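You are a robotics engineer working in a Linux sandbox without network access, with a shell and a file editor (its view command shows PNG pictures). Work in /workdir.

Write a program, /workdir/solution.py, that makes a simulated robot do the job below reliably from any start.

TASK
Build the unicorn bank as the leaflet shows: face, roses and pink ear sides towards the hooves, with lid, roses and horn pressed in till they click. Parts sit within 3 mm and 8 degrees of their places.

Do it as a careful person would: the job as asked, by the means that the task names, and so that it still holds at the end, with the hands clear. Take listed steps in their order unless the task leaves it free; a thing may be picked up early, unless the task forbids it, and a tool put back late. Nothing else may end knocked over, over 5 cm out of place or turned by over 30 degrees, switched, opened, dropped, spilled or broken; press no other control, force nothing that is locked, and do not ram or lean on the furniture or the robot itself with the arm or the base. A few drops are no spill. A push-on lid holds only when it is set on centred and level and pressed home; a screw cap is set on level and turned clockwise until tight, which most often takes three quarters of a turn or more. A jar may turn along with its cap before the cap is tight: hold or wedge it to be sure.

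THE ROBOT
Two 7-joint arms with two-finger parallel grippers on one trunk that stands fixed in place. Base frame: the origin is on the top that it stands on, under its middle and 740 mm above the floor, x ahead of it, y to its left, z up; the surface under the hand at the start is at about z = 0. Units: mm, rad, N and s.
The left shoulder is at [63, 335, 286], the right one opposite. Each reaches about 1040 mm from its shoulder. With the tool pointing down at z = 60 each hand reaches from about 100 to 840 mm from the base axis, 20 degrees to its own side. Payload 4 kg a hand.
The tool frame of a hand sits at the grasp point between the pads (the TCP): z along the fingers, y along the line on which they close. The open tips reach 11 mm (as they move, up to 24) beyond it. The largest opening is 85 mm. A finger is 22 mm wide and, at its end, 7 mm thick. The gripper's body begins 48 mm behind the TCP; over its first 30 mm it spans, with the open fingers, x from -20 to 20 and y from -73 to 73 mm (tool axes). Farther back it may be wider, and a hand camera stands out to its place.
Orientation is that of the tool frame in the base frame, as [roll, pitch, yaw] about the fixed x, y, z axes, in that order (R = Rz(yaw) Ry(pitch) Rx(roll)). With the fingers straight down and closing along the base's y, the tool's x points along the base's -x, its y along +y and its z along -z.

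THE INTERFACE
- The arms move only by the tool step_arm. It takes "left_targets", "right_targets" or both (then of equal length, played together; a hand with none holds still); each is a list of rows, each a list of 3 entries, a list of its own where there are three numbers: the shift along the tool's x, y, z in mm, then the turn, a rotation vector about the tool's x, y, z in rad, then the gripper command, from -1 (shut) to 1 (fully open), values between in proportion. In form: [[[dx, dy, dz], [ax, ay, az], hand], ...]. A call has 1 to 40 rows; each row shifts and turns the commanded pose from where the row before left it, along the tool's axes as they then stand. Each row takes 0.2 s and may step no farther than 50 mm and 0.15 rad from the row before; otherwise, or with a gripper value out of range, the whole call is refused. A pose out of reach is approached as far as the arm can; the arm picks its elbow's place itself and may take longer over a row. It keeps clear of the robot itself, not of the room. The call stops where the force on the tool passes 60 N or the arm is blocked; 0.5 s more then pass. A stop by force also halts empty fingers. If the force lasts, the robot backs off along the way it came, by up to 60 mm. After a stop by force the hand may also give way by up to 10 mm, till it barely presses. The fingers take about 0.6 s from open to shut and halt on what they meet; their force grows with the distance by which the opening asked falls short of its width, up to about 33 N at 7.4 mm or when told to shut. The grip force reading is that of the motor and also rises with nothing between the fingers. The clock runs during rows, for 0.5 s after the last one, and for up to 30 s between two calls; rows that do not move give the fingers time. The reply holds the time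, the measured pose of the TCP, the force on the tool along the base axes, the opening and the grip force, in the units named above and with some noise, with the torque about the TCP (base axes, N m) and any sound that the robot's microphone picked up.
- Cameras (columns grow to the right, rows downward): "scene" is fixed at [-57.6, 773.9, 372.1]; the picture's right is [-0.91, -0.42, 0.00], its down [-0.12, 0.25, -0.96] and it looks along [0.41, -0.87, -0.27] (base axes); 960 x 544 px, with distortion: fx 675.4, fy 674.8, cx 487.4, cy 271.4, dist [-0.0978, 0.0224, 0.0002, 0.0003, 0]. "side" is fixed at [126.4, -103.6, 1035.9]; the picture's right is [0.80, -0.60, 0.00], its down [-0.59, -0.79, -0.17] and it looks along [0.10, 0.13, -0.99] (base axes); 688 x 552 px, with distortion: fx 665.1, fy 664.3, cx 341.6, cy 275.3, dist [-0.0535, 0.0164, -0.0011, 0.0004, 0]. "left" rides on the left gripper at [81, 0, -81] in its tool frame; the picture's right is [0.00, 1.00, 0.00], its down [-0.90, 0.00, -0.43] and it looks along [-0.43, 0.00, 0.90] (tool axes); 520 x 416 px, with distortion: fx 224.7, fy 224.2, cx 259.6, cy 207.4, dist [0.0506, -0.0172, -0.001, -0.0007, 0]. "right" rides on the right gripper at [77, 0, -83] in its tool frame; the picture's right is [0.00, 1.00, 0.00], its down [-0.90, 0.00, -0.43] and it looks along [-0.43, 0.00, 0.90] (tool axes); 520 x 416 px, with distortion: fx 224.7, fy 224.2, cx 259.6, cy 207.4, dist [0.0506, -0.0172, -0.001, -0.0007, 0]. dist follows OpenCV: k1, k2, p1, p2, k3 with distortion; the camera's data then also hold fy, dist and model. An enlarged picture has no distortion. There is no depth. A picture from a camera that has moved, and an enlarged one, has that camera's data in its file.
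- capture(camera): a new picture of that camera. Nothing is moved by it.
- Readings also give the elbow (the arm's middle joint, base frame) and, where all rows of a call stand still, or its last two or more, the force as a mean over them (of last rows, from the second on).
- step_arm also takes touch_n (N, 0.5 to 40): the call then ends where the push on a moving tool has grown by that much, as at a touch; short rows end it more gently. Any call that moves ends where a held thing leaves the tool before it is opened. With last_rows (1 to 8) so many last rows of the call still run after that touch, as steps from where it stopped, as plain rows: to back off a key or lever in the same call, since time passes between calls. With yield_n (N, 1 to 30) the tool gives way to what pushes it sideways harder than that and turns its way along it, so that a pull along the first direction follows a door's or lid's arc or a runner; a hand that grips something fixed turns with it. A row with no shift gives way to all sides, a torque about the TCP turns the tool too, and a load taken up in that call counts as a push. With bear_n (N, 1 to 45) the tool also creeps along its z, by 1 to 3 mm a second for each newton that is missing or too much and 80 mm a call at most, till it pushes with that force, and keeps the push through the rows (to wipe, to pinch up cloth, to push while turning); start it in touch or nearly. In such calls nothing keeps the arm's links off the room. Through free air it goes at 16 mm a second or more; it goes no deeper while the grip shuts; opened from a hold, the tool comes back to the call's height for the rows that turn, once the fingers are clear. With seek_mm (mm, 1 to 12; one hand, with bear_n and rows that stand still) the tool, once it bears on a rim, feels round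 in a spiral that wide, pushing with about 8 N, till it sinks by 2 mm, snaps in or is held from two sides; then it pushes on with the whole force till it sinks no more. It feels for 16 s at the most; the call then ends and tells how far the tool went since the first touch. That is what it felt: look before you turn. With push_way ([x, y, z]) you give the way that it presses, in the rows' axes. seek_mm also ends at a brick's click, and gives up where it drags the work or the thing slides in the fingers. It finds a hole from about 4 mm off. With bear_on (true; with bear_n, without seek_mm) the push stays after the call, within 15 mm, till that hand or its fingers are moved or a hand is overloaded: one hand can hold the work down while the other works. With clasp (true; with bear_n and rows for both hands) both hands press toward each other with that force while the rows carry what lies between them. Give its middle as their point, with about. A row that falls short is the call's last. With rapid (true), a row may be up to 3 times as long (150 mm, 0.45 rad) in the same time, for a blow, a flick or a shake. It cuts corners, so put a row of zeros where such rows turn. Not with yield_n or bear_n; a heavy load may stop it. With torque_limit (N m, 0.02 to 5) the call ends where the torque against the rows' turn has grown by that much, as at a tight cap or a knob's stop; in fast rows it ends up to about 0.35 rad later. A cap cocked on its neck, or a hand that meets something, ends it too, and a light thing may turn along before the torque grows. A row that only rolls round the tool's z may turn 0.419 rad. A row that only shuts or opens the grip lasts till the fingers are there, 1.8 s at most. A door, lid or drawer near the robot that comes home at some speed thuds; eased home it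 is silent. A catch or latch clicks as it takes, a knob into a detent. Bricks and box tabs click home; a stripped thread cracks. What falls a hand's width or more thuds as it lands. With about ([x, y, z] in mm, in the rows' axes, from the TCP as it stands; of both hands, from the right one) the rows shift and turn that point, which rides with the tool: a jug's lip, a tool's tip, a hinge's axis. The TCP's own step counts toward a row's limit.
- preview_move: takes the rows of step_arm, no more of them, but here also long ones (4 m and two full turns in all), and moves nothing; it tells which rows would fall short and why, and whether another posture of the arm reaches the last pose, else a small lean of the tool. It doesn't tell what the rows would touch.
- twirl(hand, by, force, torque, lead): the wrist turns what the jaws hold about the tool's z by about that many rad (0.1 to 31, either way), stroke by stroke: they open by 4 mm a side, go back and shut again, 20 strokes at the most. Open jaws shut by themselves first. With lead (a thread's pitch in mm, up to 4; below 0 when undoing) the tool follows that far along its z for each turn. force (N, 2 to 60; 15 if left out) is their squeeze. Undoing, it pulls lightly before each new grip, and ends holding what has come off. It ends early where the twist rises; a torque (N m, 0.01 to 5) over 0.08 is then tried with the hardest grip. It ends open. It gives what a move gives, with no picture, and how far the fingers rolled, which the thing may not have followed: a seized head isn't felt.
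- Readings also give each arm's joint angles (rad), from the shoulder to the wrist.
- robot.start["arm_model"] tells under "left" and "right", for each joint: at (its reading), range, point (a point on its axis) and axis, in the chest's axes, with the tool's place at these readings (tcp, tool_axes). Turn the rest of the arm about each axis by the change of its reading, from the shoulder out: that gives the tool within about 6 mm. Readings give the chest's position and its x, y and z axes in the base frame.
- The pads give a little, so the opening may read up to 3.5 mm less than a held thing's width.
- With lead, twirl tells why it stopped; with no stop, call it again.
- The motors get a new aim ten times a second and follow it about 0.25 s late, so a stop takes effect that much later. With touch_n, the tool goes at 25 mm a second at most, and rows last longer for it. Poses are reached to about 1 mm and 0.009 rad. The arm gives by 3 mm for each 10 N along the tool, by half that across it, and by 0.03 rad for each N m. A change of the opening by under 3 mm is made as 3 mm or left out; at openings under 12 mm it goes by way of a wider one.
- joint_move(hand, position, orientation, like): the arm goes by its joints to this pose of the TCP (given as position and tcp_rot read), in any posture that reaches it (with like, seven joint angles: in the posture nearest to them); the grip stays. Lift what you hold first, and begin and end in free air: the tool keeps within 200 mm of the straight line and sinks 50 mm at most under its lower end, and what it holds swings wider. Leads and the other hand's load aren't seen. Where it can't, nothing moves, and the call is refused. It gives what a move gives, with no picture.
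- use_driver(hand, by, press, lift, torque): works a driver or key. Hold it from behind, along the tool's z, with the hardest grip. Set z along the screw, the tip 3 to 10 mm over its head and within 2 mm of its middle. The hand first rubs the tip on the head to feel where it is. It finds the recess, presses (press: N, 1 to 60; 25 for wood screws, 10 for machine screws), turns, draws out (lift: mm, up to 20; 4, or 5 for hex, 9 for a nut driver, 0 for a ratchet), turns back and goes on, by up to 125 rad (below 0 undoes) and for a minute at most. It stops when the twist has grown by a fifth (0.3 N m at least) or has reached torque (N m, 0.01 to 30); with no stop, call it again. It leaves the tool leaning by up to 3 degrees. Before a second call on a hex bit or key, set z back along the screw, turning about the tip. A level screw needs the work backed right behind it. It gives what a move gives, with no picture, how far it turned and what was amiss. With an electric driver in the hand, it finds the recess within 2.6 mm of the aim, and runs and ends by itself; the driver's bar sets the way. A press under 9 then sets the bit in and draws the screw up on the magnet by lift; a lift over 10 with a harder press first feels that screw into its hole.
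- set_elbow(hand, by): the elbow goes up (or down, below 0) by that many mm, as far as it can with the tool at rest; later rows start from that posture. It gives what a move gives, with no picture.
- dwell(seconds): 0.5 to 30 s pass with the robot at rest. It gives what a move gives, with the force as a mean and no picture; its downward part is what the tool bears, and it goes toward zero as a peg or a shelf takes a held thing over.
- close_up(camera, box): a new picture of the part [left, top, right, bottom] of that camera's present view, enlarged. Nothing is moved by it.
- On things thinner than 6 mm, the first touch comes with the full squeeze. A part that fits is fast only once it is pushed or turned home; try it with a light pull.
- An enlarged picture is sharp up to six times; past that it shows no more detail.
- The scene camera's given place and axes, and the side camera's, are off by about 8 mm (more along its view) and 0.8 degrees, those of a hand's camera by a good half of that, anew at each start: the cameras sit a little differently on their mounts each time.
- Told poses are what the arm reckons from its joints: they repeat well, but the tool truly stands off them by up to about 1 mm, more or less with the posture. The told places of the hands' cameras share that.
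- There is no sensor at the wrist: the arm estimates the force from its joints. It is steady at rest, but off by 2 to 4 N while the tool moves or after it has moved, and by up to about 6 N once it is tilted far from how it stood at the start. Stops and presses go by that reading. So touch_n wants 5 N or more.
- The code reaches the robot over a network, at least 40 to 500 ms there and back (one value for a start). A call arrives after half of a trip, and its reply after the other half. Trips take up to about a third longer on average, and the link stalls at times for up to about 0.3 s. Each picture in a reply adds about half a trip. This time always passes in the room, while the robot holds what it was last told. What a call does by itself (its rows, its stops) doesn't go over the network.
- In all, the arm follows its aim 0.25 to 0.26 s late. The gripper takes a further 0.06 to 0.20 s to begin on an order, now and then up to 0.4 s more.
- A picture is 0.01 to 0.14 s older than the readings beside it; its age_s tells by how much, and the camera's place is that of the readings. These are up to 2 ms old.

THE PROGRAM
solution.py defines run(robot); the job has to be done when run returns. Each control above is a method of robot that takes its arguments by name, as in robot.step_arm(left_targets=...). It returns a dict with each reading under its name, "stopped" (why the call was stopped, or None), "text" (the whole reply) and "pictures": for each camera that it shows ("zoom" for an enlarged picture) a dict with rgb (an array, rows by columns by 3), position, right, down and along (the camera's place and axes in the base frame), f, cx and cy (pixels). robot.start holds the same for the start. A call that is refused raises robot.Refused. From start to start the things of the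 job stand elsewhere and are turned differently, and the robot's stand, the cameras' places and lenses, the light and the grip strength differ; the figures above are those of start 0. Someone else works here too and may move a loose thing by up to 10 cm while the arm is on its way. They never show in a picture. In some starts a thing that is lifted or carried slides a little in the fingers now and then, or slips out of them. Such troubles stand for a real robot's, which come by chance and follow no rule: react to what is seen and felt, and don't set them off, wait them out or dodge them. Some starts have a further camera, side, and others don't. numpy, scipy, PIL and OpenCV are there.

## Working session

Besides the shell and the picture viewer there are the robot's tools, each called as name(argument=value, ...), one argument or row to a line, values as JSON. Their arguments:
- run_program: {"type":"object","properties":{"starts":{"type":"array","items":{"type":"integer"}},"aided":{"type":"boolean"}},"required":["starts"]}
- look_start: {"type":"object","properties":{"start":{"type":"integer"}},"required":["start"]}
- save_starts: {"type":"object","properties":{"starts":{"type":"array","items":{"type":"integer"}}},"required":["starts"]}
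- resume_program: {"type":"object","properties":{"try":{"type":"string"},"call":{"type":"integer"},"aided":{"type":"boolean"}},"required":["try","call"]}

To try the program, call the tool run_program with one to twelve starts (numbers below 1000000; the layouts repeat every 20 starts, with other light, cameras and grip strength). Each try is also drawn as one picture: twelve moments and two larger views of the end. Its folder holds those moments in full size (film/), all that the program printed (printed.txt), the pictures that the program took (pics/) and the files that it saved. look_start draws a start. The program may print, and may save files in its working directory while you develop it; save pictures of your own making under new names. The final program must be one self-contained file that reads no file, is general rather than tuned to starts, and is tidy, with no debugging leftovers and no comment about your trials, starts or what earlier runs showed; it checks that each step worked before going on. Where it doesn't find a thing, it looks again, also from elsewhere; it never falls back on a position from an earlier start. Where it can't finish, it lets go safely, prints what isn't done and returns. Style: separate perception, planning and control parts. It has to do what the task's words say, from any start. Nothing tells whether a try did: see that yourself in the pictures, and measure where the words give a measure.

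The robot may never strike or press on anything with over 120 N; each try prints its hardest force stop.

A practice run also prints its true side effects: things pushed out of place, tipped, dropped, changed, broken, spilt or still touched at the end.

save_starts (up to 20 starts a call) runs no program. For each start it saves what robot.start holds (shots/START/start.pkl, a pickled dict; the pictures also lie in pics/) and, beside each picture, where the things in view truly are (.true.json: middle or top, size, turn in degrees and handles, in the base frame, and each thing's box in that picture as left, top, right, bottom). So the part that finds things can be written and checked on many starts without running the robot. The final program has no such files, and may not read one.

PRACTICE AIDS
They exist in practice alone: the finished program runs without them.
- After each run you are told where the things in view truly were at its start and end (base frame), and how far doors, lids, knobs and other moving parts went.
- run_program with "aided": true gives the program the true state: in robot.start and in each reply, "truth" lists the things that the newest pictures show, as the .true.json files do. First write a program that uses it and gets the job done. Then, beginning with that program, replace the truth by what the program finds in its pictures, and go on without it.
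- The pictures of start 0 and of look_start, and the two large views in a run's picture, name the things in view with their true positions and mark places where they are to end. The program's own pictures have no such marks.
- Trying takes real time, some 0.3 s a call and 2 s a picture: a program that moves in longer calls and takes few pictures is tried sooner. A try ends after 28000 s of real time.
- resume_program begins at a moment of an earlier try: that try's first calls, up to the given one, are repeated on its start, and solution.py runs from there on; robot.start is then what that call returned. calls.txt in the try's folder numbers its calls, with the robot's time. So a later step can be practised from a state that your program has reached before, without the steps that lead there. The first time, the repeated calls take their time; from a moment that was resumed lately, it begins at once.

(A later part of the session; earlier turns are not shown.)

View /workdir/dev/v.png

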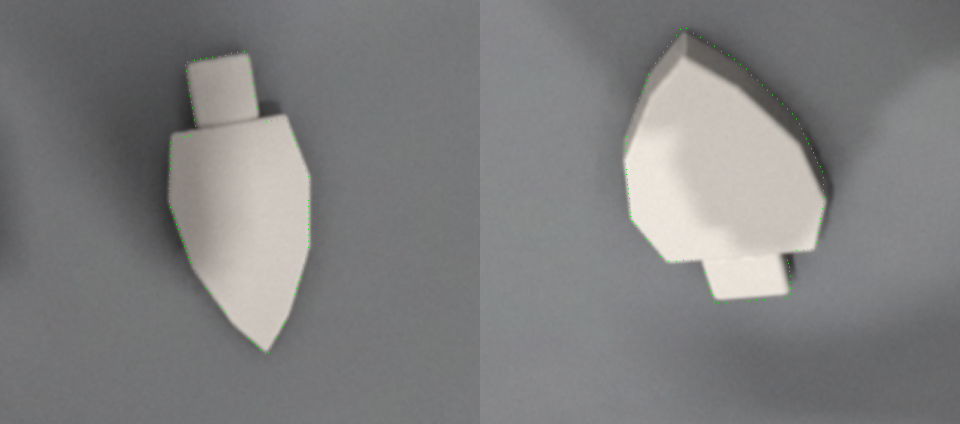

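```bash
cd /workdir; wc -l src/*; cat src/a_geometry.py src/b_vision.py
```

```text
   260 src/a_geometry.py
   268 src/b_vision.py
   536 src/c_finders.py
   262 src/d_arm.py
   145 src/e_routes.py
   318 src/f_grasps.py
   199 src/g_control.py
   572 src/h_job.py
  2560 total
"""Builds the unicorn bank: sleeve, lid, three roses, two ears and the horn.

The file has five parts: geometry and the parts' dimensions, perception (pictures to
poses), planning (poses to grasps and routes), control (routes to robot calls) and the
job itself.  Lengths are in mm, angles in rad, poses are 4 x 4 matrices in the base frame.
"""
import contextlib
import copy
import heapq
import itertools
from collections import namedtuple

import cv2
import numpy as np
from numpy.linalg import inv as inverse
from scipy.linalg import block_diag
from scipy.optimize import least_squares
from scipy.spatial.transform import Rotation

# ======================================================================================
# Geometry
# ======================================================================================

X, Y, Z = np.eye(3)
DOWN = np.diag([-1.0, 1.0, -1.0])       # fingers down, camera towards the robot
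DEG = np.pi / 180


class Trouble(Exception):
    """A step did not work out; the message tells what was seen or felt."""


class Lost(Trouble):
    """A thing is not where it was last seen."""


class BadGrip(Trouble):
    """A part can't be set in the way it is held."""


class OutOfReach(Trouble):
    """A hand can't do what was asked of it."""


class Refusal(OutOfReach):
    """The robot has refused a call."""


def norm(v):
    return np.linalg.norm(v, axis=-1)


def unit(v):
    v = np.asarray(v, float)
    return v / np.maximum(norm(v), 1e-12)[..., None]


def wrap(angle):
    return (angle + np.pi) % (2 * np.pi) - np.pi


def turn(vector):
    """The rotation matrix of a rotation vector."""
    return cv2.Rodrigues(np.array(vector, float))[0]


def turn_vector(rotation):
    return Rotation.from_matrix(rotation).as_rotvec()


def swing(a, b):
    """The rotation vector of the least turn that takes direction a to direction b."""
    axis = np.cross(a, b)
    angle = np.arctan2(norm(axis), np.dot(a, b))
    if norm(axis) < 1e-9:
        axis = np.cross(a, X if abs(a[0]) < 0.9 else Y)
    return unit(axis) * angle


def angle_between(a, b):
    return np.arccos(np.clip(np.sum(unit(a) * unit(b), axis=-1), -1, 1))


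def heading(angle):
    return np.array([np.cos(angle), np.sin(angle), 0.0])


def frame(rotation=None, place=(0, 0, 0)):
    pose = np.eye(4)
    if rotation is not None:
        pose[:3, :3] = rotation
    pose[:3, 3] = place
    return pose


def level_frame(place, yaw):
    return frame(turn(Z * yaw), place)


def axis_frame(place, axis):
    """A pose whose z runs along the given axis."""
    return frame(turn(swing(Z, unit(axis))), place)


def yaw_of(pose):
    return np.arctan2(pose[1, 0] - pose[0, 1], pose[0, 0] + pose[1, 1])


def apply(pose, points):
    return np.asarray(points, float) @ pose[:3, :3].T + pose[:3, 3]


def shifted(pose, shift):
    return frame(pose[:3, :3], pose[:3, 3] + shift)


def nudged(pose, change):
    """The pose shifted by change[:3] and turned about its own origin by change[3:]."""
    return frame(turn(change[3:]) @ pose[:3, :3], pose[:3, 3] + change[:3])


def raised(poses, height):
    poses = np.array(poses)
    poses[..., 2, 3] += height
    return poses


def is_upright(pose):
    return pose[2, 2] > 0.8


def levelled(pose):
    return level_frame(pose[:3, 3], yaw_of(pose))


def spun_like(pose, model):
    """The pose turned about its own z so that it comes nearest to another."""
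    return pose @ level_frame((0, 0, 0), yaw_of(inverse(pose) @ model))


def difference(a, b):
    """The change that nudges pose a into pose b."""
    return np.r_[b[:3, 3] - a[:3, 3], turn_vector(b[:3, :3] @ a[:3, :3].T)]


def distance(a, b):
    return norm(a[:3, 3] - b[:3, 3])


def circle(radius, centre=(0, 0, 0), count=36):
    angles = np.linspace(0, 2 * np.pi, count, endpoint=False)
    return np.c_[np.cos(angles), np.sin(angles), np.zeros(count)] * radius + centre


def rectangle(centre, width, depth):
    corners = np.array([[-1, -1, 0], [1, -1, 0], [1, 1, 0], [-1, 1, 0]])
    return corners * [width / 2, depth / 2, 0] + centre


def grid(*axes):
    return np.array(list(itertools.product(*axes)), float)


# ======================================================================================
# Dimensions.  Every part's z points up when it is built in, and its -y to the hooves.
# ======================================================================================

# Cup: origin in the middle of its foot.
CUP_HEIGHT, CUP_OUTER, CUP_FOOT, FOOT_HEIGHT = 90.0, 45.4, 53.9, 4.0
HOOVES, HOOF_RADIUS, HOOF_HEIGHT = np.array([[-25, -57.5, 0], [25, -57.5, 0]]), 12.5, 9.0

# Sleeve: origin in the middle of its upper rim.
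SLEEVE_HEIGHT, SLEEVE_OUTER, SLEEVE_INNER = 85.0, 48.9, 46.4
SLEEVE_SEAT = 89.0                      # height of its rim on the cup
CHEEK_ANGLE, CHEEK_DEPTH = 35 * DEG, 57.0

# Lid: origin in the middle of its upper face.
LID_RADIUS, LID_DEPTH, LID_SEAT = 49.0, 13.4, 94.2
HOLE_RADIUS, SLOT_SIZE, COIN_SLOT_SIZE = 2.85, (11.5, 4.5), (28.0, 3.5)
COIN_SLOT = np.array([0, 36.5, 0])
MANE_FOOT, MANE_SIZE = np.array([0, 21.5, 0]), np.array([8.0, 23.0, 24.6])

# Where the leaflet puts each part on the lid, in the leaflet's order.
ROSE_HOLES = {"blue": (-25.5, -22.5, 0), "pink": (0, -34, 0), "yellow": (25.5, -22.5, 0)}
EAR_SLOTS = {"left ear": (-29.1, 9, 0), "right ear": (29.1, 9, 0)}
HORN_HOLE = {"horn": (0, -4, 0)}
SEATS = {name: np.array(place, float)
         for name, place in {**ROSE_HOLES, **EAR_SLOTS, **HORN_HOLE}.items()}


def kind_of(name):
    return "rose" if name in ROSE_HOLES else "ear" if name in EAR_SLOTS else name


def is_turned(name):
    return kind_of(name) in ("rose", "horn")


# For each kind of part: the height of its middle, and the radius of a ball round it.
EXTENTS = {"cup": (45, 95), "sleeve": (-35, 75), "lid": (0, 62), "rose": (3, 24), "ear": (14, 34),
           "horn": (22, 44)}


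def middle_of(name, pose):
    return apply(pose, EXTENTS[kind_of(name)][0] * Z)


# Roses and horn: origin where the peg meets the body.  Profiles are (height, radius).
PEG_LENGTH = 11.0
PEG = [(-11, 1.85), (-10, 2.8), (0, 2.8)]
ROSE_DISC = [(0, 9.5), (5.5, 9.5)]
ROSE_PETALS = [(5.5, 6.8), (13.5, 9.5), (16, 5.0)]
HORN_BODY = [(0, 10.5), (12.5, 10.5), (59.5, 0.8)]

# Ear: origin where the tab meets the body.  Outlines are (half width, height).
EAR_THICKNESS, EAR_TAB = 4.0, (10.8, 12.0)
EAR_OUTLINE = [(10.1, 0), (12.3, 10.7), (10.15, 22.6), (5.0, 33), (0, 39.5)]
EAR_PINK = [(0.633 * width, 4.7 + 0.73 * height) for width, height in EAR_OUTLINE]

# Parts boards: origin in the middle, on the table.  One of them carries the racks.
BOARD_SIZE, BOARD_TOP, RACK_TOP = 200.0, 9.0, 21.0
RACK_HOLES = np.array([(-60, -50, 0), (-15, -50, 0), (30, -50, 0), (60, 40, 0)]) + Z * RACK_TOP
EAR_STANDS = {"left ear": np.array([-55, 40, 21.0]), "right ear": np.array([0, 40, 21.0])}
RACK_BLOCKS = [((118, 28), (-15, -50, 0)), ((28, 28), (60, 40, 0)),
               ((30, 17), (0, 40, 0)), ((30, 17), (-55, 40, 0))]

# Leaflet: origin in the middle of its lower edge, y away from the reader.
LEAFLET_WIDTH, LEAFLET_LENGTH, LEAFLET_SLOPE = 420.0, 297.0, 63 * DEG

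# Gripper, in its tool frame.
MAX_OPENING, PAD_WIDTH, PAD_LENGTH, PAD_THICKNESS = 85.0, 22.0, 38.0, 7.0


def fingertip(opening):
    """How far the tips reach beyond the TCP at this opening."""
    return 24.0 - 13.0 * (opening / MAX_OPENING) ** 2


def finger_boxes(opening):
    """The fingers and the palm, as (low corner, high corner) in the tool frame."""
    tip, gap = fingertip(opening), opening / 2
    one_side = [((-11, gap, tip - PAD_LENGTH), (11, gap + PAD_THICKNESS, tip)),
                ((-7.5, gap + 5, tip - PAD_LENGTH), (7.5, gap + 13, tip - 7)),
                ((-15, gap, tip - 60), (15, gap + 30, tip - PAD_LENGTH))]
    boxes = [np.array(box, float) for box in one_side]
    boxes += [np.sort(box * [1, -1, 1], axis=0) for box in boxes]
    return boxes + [np.array([(-19.0, -66, -100), (19, 66, -48)])]


def solid_of(profile, count=36):
    """Points on the rings of a turned profile."""
    return np.vstack([circle(radius, (0, 0, height), count) for height, radius in profile])


def mirrored(outline, y):
    """The closed loop of a symmetric flat outline, in the plane at that y."""
    half = np.array([(width, y, height) for width, height in outline], float)
    return np.vstack([half, half[-2::-1] * [-1, 1, 1]])


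# ======================================================================================
# Perception: pictures, and fitting a part's outline to their edges
# ======================================================================================

class Camera:
    """A hand camera: where it rides on the tool, its lens and its colour cast."""

    def __init__(self, picture, tool):
        u, _, vt = np.linalg.svd(np.column_stack([picture[k] for k in ("right", "down", "along")]))
        self.mount = inverse(tool) @ frame(u @ vt, picture["position"])
        self.calibrated = False
        self.lens = picture
        self.size = np.array(picture["rgb"].shape[1::-1])
        colours = picture["rgb"].reshape(-1, 3).astype(np.float32) + 1
        grey = colours[(colours.min(1) > 50) & (colours.min(1) > 0.72 * colours.max(1))]
        cast = np.median(grey / grey.mean(1, keepdims=True), axis=0) if len(grey) else 1
        self.gain = np.float32(1 / cast)

    def box(self, tool, points):
        """The part of the camera's view that holds these points."""
        local = apply(inverse(tool @ self.mount), points)
        flat = local[:, :2] / np.maximum(local[:, 2:], 1)
        r2 = np.minimum((flat ** 2).sum(1, keepdims=True), 2.0)
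        k1, k2 = self.lens["dist"][:2]
        pixels = flat * (1 + k1 * r2 + k2 * r2 ** 2) * self.lens["f"]
        pixels += [self.lens["cx"], self.lens["cy"]]
        middle = (pixels.min(0) + pixels.max(0)) / 2
        half = np.clip(max(np.ptp(pixels, axis=0) / self.size), 1 / 6, 1) * self.size / 2
        middle = np.clip(middle, half, self.size - half)
        return [int(round(v)) for v in np.r_[middle - half, middle + half]]


def hidden(eye, points, pose, boxes):
    """Which points lie behind one of some boxes, given in the frame of that pose."""
    eye = apply(inverse(pose), eye)
    way = (apply(inverse(pose), points) - eye)[..., None, :]
    way = np.where(np.abs(way) < 1e-9, 1e-9, way)
    boxes = np.array(boxes)
    a, b = (boxes[:, 0] - eye) / way, (boxes[:, 1] - eye) / way
    enter, leave = np.minimum(a, b).max(-1), np.maximum(a, b).min(-1)
    return ((enter < leave) & (enter < 1) & (leave > 0)).any(-1)


class View:
    """An enlarged, undistorted picture, taken at a tool pose, and the boxes that may block it."""

    def __init__(self, picture, camera, tool, blockers):
        self.rgb = cv2.GaussianBlur(picture["rgb"].astype(np.float32) * camera.gain, (0, 0), 0.6)
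        self.grey = self.rgb.mean(2)
        self.focal = float(picture["f"])
        self.centre = np.array([picture["cx"], picture["cy"]], float)
        self.size = np.array(self.grey.shape[::-1])
        self.camera, self.tool = camera, tool
        self.blockers = self.in_sight(blockers, 0.5)

    def in_sight(self, blockers, margin):
        kept = [(pose, [box + [[-margin], [margin]] for box in boxes if self.may_show(pose, box)])
                for pose, boxes in blockers]
        return [(pose, boxes) for pose, boxes in kept if boxes]

    def past(self, blockers, margin):
        """The same view, with more things that block it."""
        view = copy.copy(self)
        view.blockers = self.blockers + self.in_sight(blockers, margin)
        return view

    @property
    def pose(self):
        return self.tool @ self.camera.mount

    @property
    def eye(self):
        return self.pose[:3, 3]

    def project(self, points):
        local = apply(inverse(self.pose), points)
        return local[..., :2] / np.maximum(local[..., 2:], 1) * self.focal + self.centre

    def scale(self, point):
        """Pixels per mm at that point."""
        return self.focal / max(apply(inverse(self.pose), point)[2], 1)

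    def rays(self, pixels):
        flat = (np.asarray(pixels, float) - self.centre) / self.focal
        return np.concatenate([flat, np.ones_like(flat[..., :1])], -1) @ self.pose[:3, :3].T

    def on_plane(self, pixels, point, normal=Z):
        rays = self.rays(pixels)
        reach = np.dot(point - self.eye, normal) / np.minimum(rays @ normal, -0.05)
        return self.eye + rays * reach[..., None]

    def at_height(self, pixels, height):
        return self.on_plane(pixels, Z * height)

    def holds(self, pixels, border=2):
        return np.all((pixels > border) & (pixels < self.size - 1 - border), axis=-1)

    def sample(self, pixels, image=None):
        pixels = np.ascontiguousarray(pixels, np.float32)
        return cv2.remap(self.rgb if image is None else image, pixels, None, cv2.INTER_LINEAR,
                         borderMode=cv2.BORDER_REPLICATE)

    def may_show(self, pose, box):
        pixels = self.project(apply(pose, grid(*np.transpose(box))))
        return np.all((pixels.max(0) > 0) & (pixels.min(0) < self.size))

    def sees(self, points):
        """Which points lie in the picture and are not hidden."""
        seen = self.holds(self.project(points))
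        for pose, boxes in self.blockers:
            seen[seen] = ~hidden(self.eye, points[seen], pose, boxes)
        return seen


def tint(rgb, colour):
    """How clearly each pixel has that colour: above 1 it counts as that colour."""
    red, green, blue = np.moveaxis(rgb, -1, 0)
    total = red + green + blue + 25
    if colour == "blue":
        return np.minimum((blue - red) / 0.20, (green - red + 0.06 * total) / 0.08) / total
    if colour == "pink":
        return np.minimum((0.5 * (red + blue) - green) / 0.085, (red - blue) / 0.02) / total
    if colour == "wood":
        warm = (red - blue) / total
        return np.minimum(warm / 0.07, (0.075 - (0.5 * (red + blue) - green) / total) / 0.04)
    return np.minimum((red - blue) / 0.37, (green - blue) / 0.2) / (red + blue + 16)  # also gold


Contour = namedtuple("Contour", "points normals kind")
Contour.__doc__ = """Points of a part's outline in its own frame, their outward normals in a
picture, and what lies inside: 'dark', 'light', 'any' or a colour."""


def contour(view, pose, loop, kind, spacing=1.0, inward=False):
    """Spread points along a closed loop of the part."""
    corners = view.project(apply(pose, loop))
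    sides, flat = np.roll(loop, -1, 0) - loop, np.roll(corners, -1, 0) - corners
    counts = np.maximum(1, (norm(sides) / spacing).astype(int))
    side = np.repeat(np.arange(len(loop)), counts)
    share = (np.arange(len(side)) - np.repeat(np.cumsum(counts) - counts, counts) + 0.5)
    points = loop[side] + sides[side] * (share / counts[side])[:, None]
    winding = np.sign(np.sum(corners[:, 0] * flat[:, 1] - corners[:, 1] * flat[:, 0]))
    normals = unit(flat[:, ::-1] * [1, -1])[side] * winding * (-1 if inward else 1)
    return Contour(points, normals, kind)


def only(outline, keep):
    return Contour(outline.points[keep], outline.normals[keep], outline.kind)


def silhouette(view, pose, solid, kind, spacing=1.0):
    """The outline of a convex solid that is given by points."""
    pixels = view.project(apply(pose, solid)).astype(np.float32)
    return contour(view, pose, solid[cv2.convexHull(pixels, returnPoints=False)[:, 0]],
                   kind, spacing)


def covered(view, pose, points, solid, margin=0.0):
    """Which points of the part fall within the picture of a convex solid of it."""
    hull = cv2.convexHull(view.project(apply(pose, solid)).astype(np.float32))[:, 0]
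    sides = np.roll(hull, -1, 0) - hull
    outward = unit(sides[:, ::-1] * [1, -1])
    beyond = view.project(apply(pose, points)) @ outward.T - np.sum(hull * outward, 1)
    return beyond.max(1) < margin * view.scale(pose[:3, 3])


def squeezed(pose, way, share):
    """The pose of a soft part that is pressed to a share of its width along some way."""
    return frame((np.eye(3) + (share - 1) * np.outer(way, way)) @ pose[:3, :3], pose[:3, 3])


def find_edges(view, pixels, outline, reach):
    """The offset (px) of the best edge along each normal, and whether there is one."""
    offsets = np.arange(-reach - 3, reach + 3.01, 0.5)
    colours = view.sample(pixels[:, None] + offsets[:, None] * outline.normals[:, None])
    slope = (colours[:, 2:] - colours[:, :-2])[:, 3:-3]
    inside, outside = colours[:, :-8], colours[:, 8:]
    level = np.maximum(inside.mean(2), outside.mean(2)) + 20
    if outline.kind in ("dark", "light"):
        strength = slope.mean(2) * (1 if outline.kind == "dark" else -1)
    else:
        strength = norm(slope) / np.sqrt(3)
    weight = 1 - 0.4 * np.minimum(np.abs(offsets[4:-4]) / reach, 1) ** 2
    if outline.kind == "wood":
        weight = weight * (tint(inside, "wood") > 0.8)
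    elif outline.kind not in ("dark", "light", "any"):
        within, without = tint(inside, outline.kind), tint(outside, outline.kind)
        weight = weight * ((within > 0.8) & (without < np.maximum(1.0, 0.6 * within)))
    middle = strength[:, 1:-1]
    peak = (middle >= strength[:, :-2]) & (middle >= strength[:, 2:])
    rating = middle * peak * np.broadcast_to(weight, strength.shape)[:, 1:-1]
    best, row = rating.argmax(1) + 1, np.arange(len(pixels))
    before, at, after = (strength[row, best + k] for k in (-1, 0, 1))
    fraction = 0.5 * (before - after) / np.minimum(before - 2 * at + after, -1e-6)
    found = rating[row, best - 1] > 0.018 * level[row, best]
    return offsets[4:-4][best] + 0.5 * np.clip(fraction, -1, 1), found


Fit = namedtuple("Fit", "pose support")
Fit.__doc__ = "A part's pose, and the share of its visible outline that lies on edges."

FREE = np.array([20, 20, 20, 0.3, 0.3, 0.3])            # how far a fit may stray
STANDING = np.array([20, 20, 0.02, 1e-4, 1e-4, 0.3])
SLIDING = np.array([3, 3, 0.02, 1e-4, 1e-4, 0.01])
LEVEL = np.array([20, 20, 20, 1e-3, 1e-3, 0.3])
UNTURNED = np.array([20, 20, 0.02, 1e-4, 1e-4, 0.003])
IN_SLOT = np.array([20, 0.01, 20, 0.003, 0.3, 0.003])


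def match_outline(model, pose, views, reach, way):
    """For every visible outline point: its distance to an edge (px), and how that changes as
    the part shifts, turns, and spreads along some way."""
    misses, slopes, scales, count, total = [], [], [], 0, 0
    for view in views:
        scale = view.scale(pose[:3, 3])
        for outline in model(view, pose):
            total += len(outline.points)
            outline = only(outline, view.sees(apply(pose, outline.points)))
            if not len(outline.points):
                continue
            points = apply(pose, outline.points)
            pixels = view.project(points)
            offset, found = find_edges(view, pixels, outline, max(1.5, round(reach * scale)))
            count += len(points)
            axes = view.pose[:3, :3]
            flat = (pixels - view.centre) / view.focal
            normal = np.c_[outline.normals, -np.sum(outline.normals * flat, 1)] @ axes.T
            normal *= view.focal / np.maximum((points - view.eye) @ axes[:, 2], 1)[:, None]
            arms = points - pose[:3, 3]
            slopes.append(np.c_[normal, np.cross(arms, normal), (arms @ way) * (normal @ way)][found])
            misses.append(offset[found])
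            scales.append(np.full(found.sum(), scale))
    if not count:
        return np.zeros(0), np.zeros((0, 7)), np.zeros(0), 0
    return (np.concatenate(misses), np.vstack(slopes), np.concatenate(scales),
            max(count, total / 2, 30))


def fit_outline(model, guess, views, reaches=(2, 1, 0.6, 0.6), freedom=FREE, axes=np.eye(3),
                squeeze=None):
    """Move a part's model until its outline lies on the pictures' edges.

    Edges are sought within each reach in turn.  The freedom counts along the given axes;
    along their y, a soft part is thought to be pressed to the share given as squeeze.
    """
    pose, share, way = guess, squeeze or 1.0, axes[:, 1]
    basis = block_diag(axes, axes, 1)
    stiffness = basis @ np.diag(np.r_[freedom, 0.02 if squeeze else 1e-6] ** -2.0) @ basis.T
    for reach in reaches:
        misses, slopes, scales, count = match_outline(model, squeezed(pose, way, share), views,
                                                      reach, way)
        if len(misses) < 12:
            return Fit(pose, 0.0)
        strayed, change = np.r_[difference(guess, pose), share - (squeeze or 1)], np.zeros(7)
        for tolerance in (0.6, 0.35, 0.2, 0.2):
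            spread = np.maximum(0.4, tolerance * reach * scales)
            weights = 1 / (spread ** 2 + (misses - slopes @ change) ** 2) ** 2 * spread ** 2
            change = np.linalg.solve((slopes.T * weights) @ slopes + stiffness,
                                     slopes.T @ (weights * misses) - stiffness @ strayed)
        pose, share = nudged(pose, change[:6]), share * (1 + change[6])
    close = np.abs(misses - slopes @ change) < np.maximum(0.8, 0.2 * scales)
    return Fit(pose, close.sum() / count)


def best_fit(fits):
    return max(fits, key=lambda fit: fit.support, default=Fit(np.eye(4), 0.0))
```

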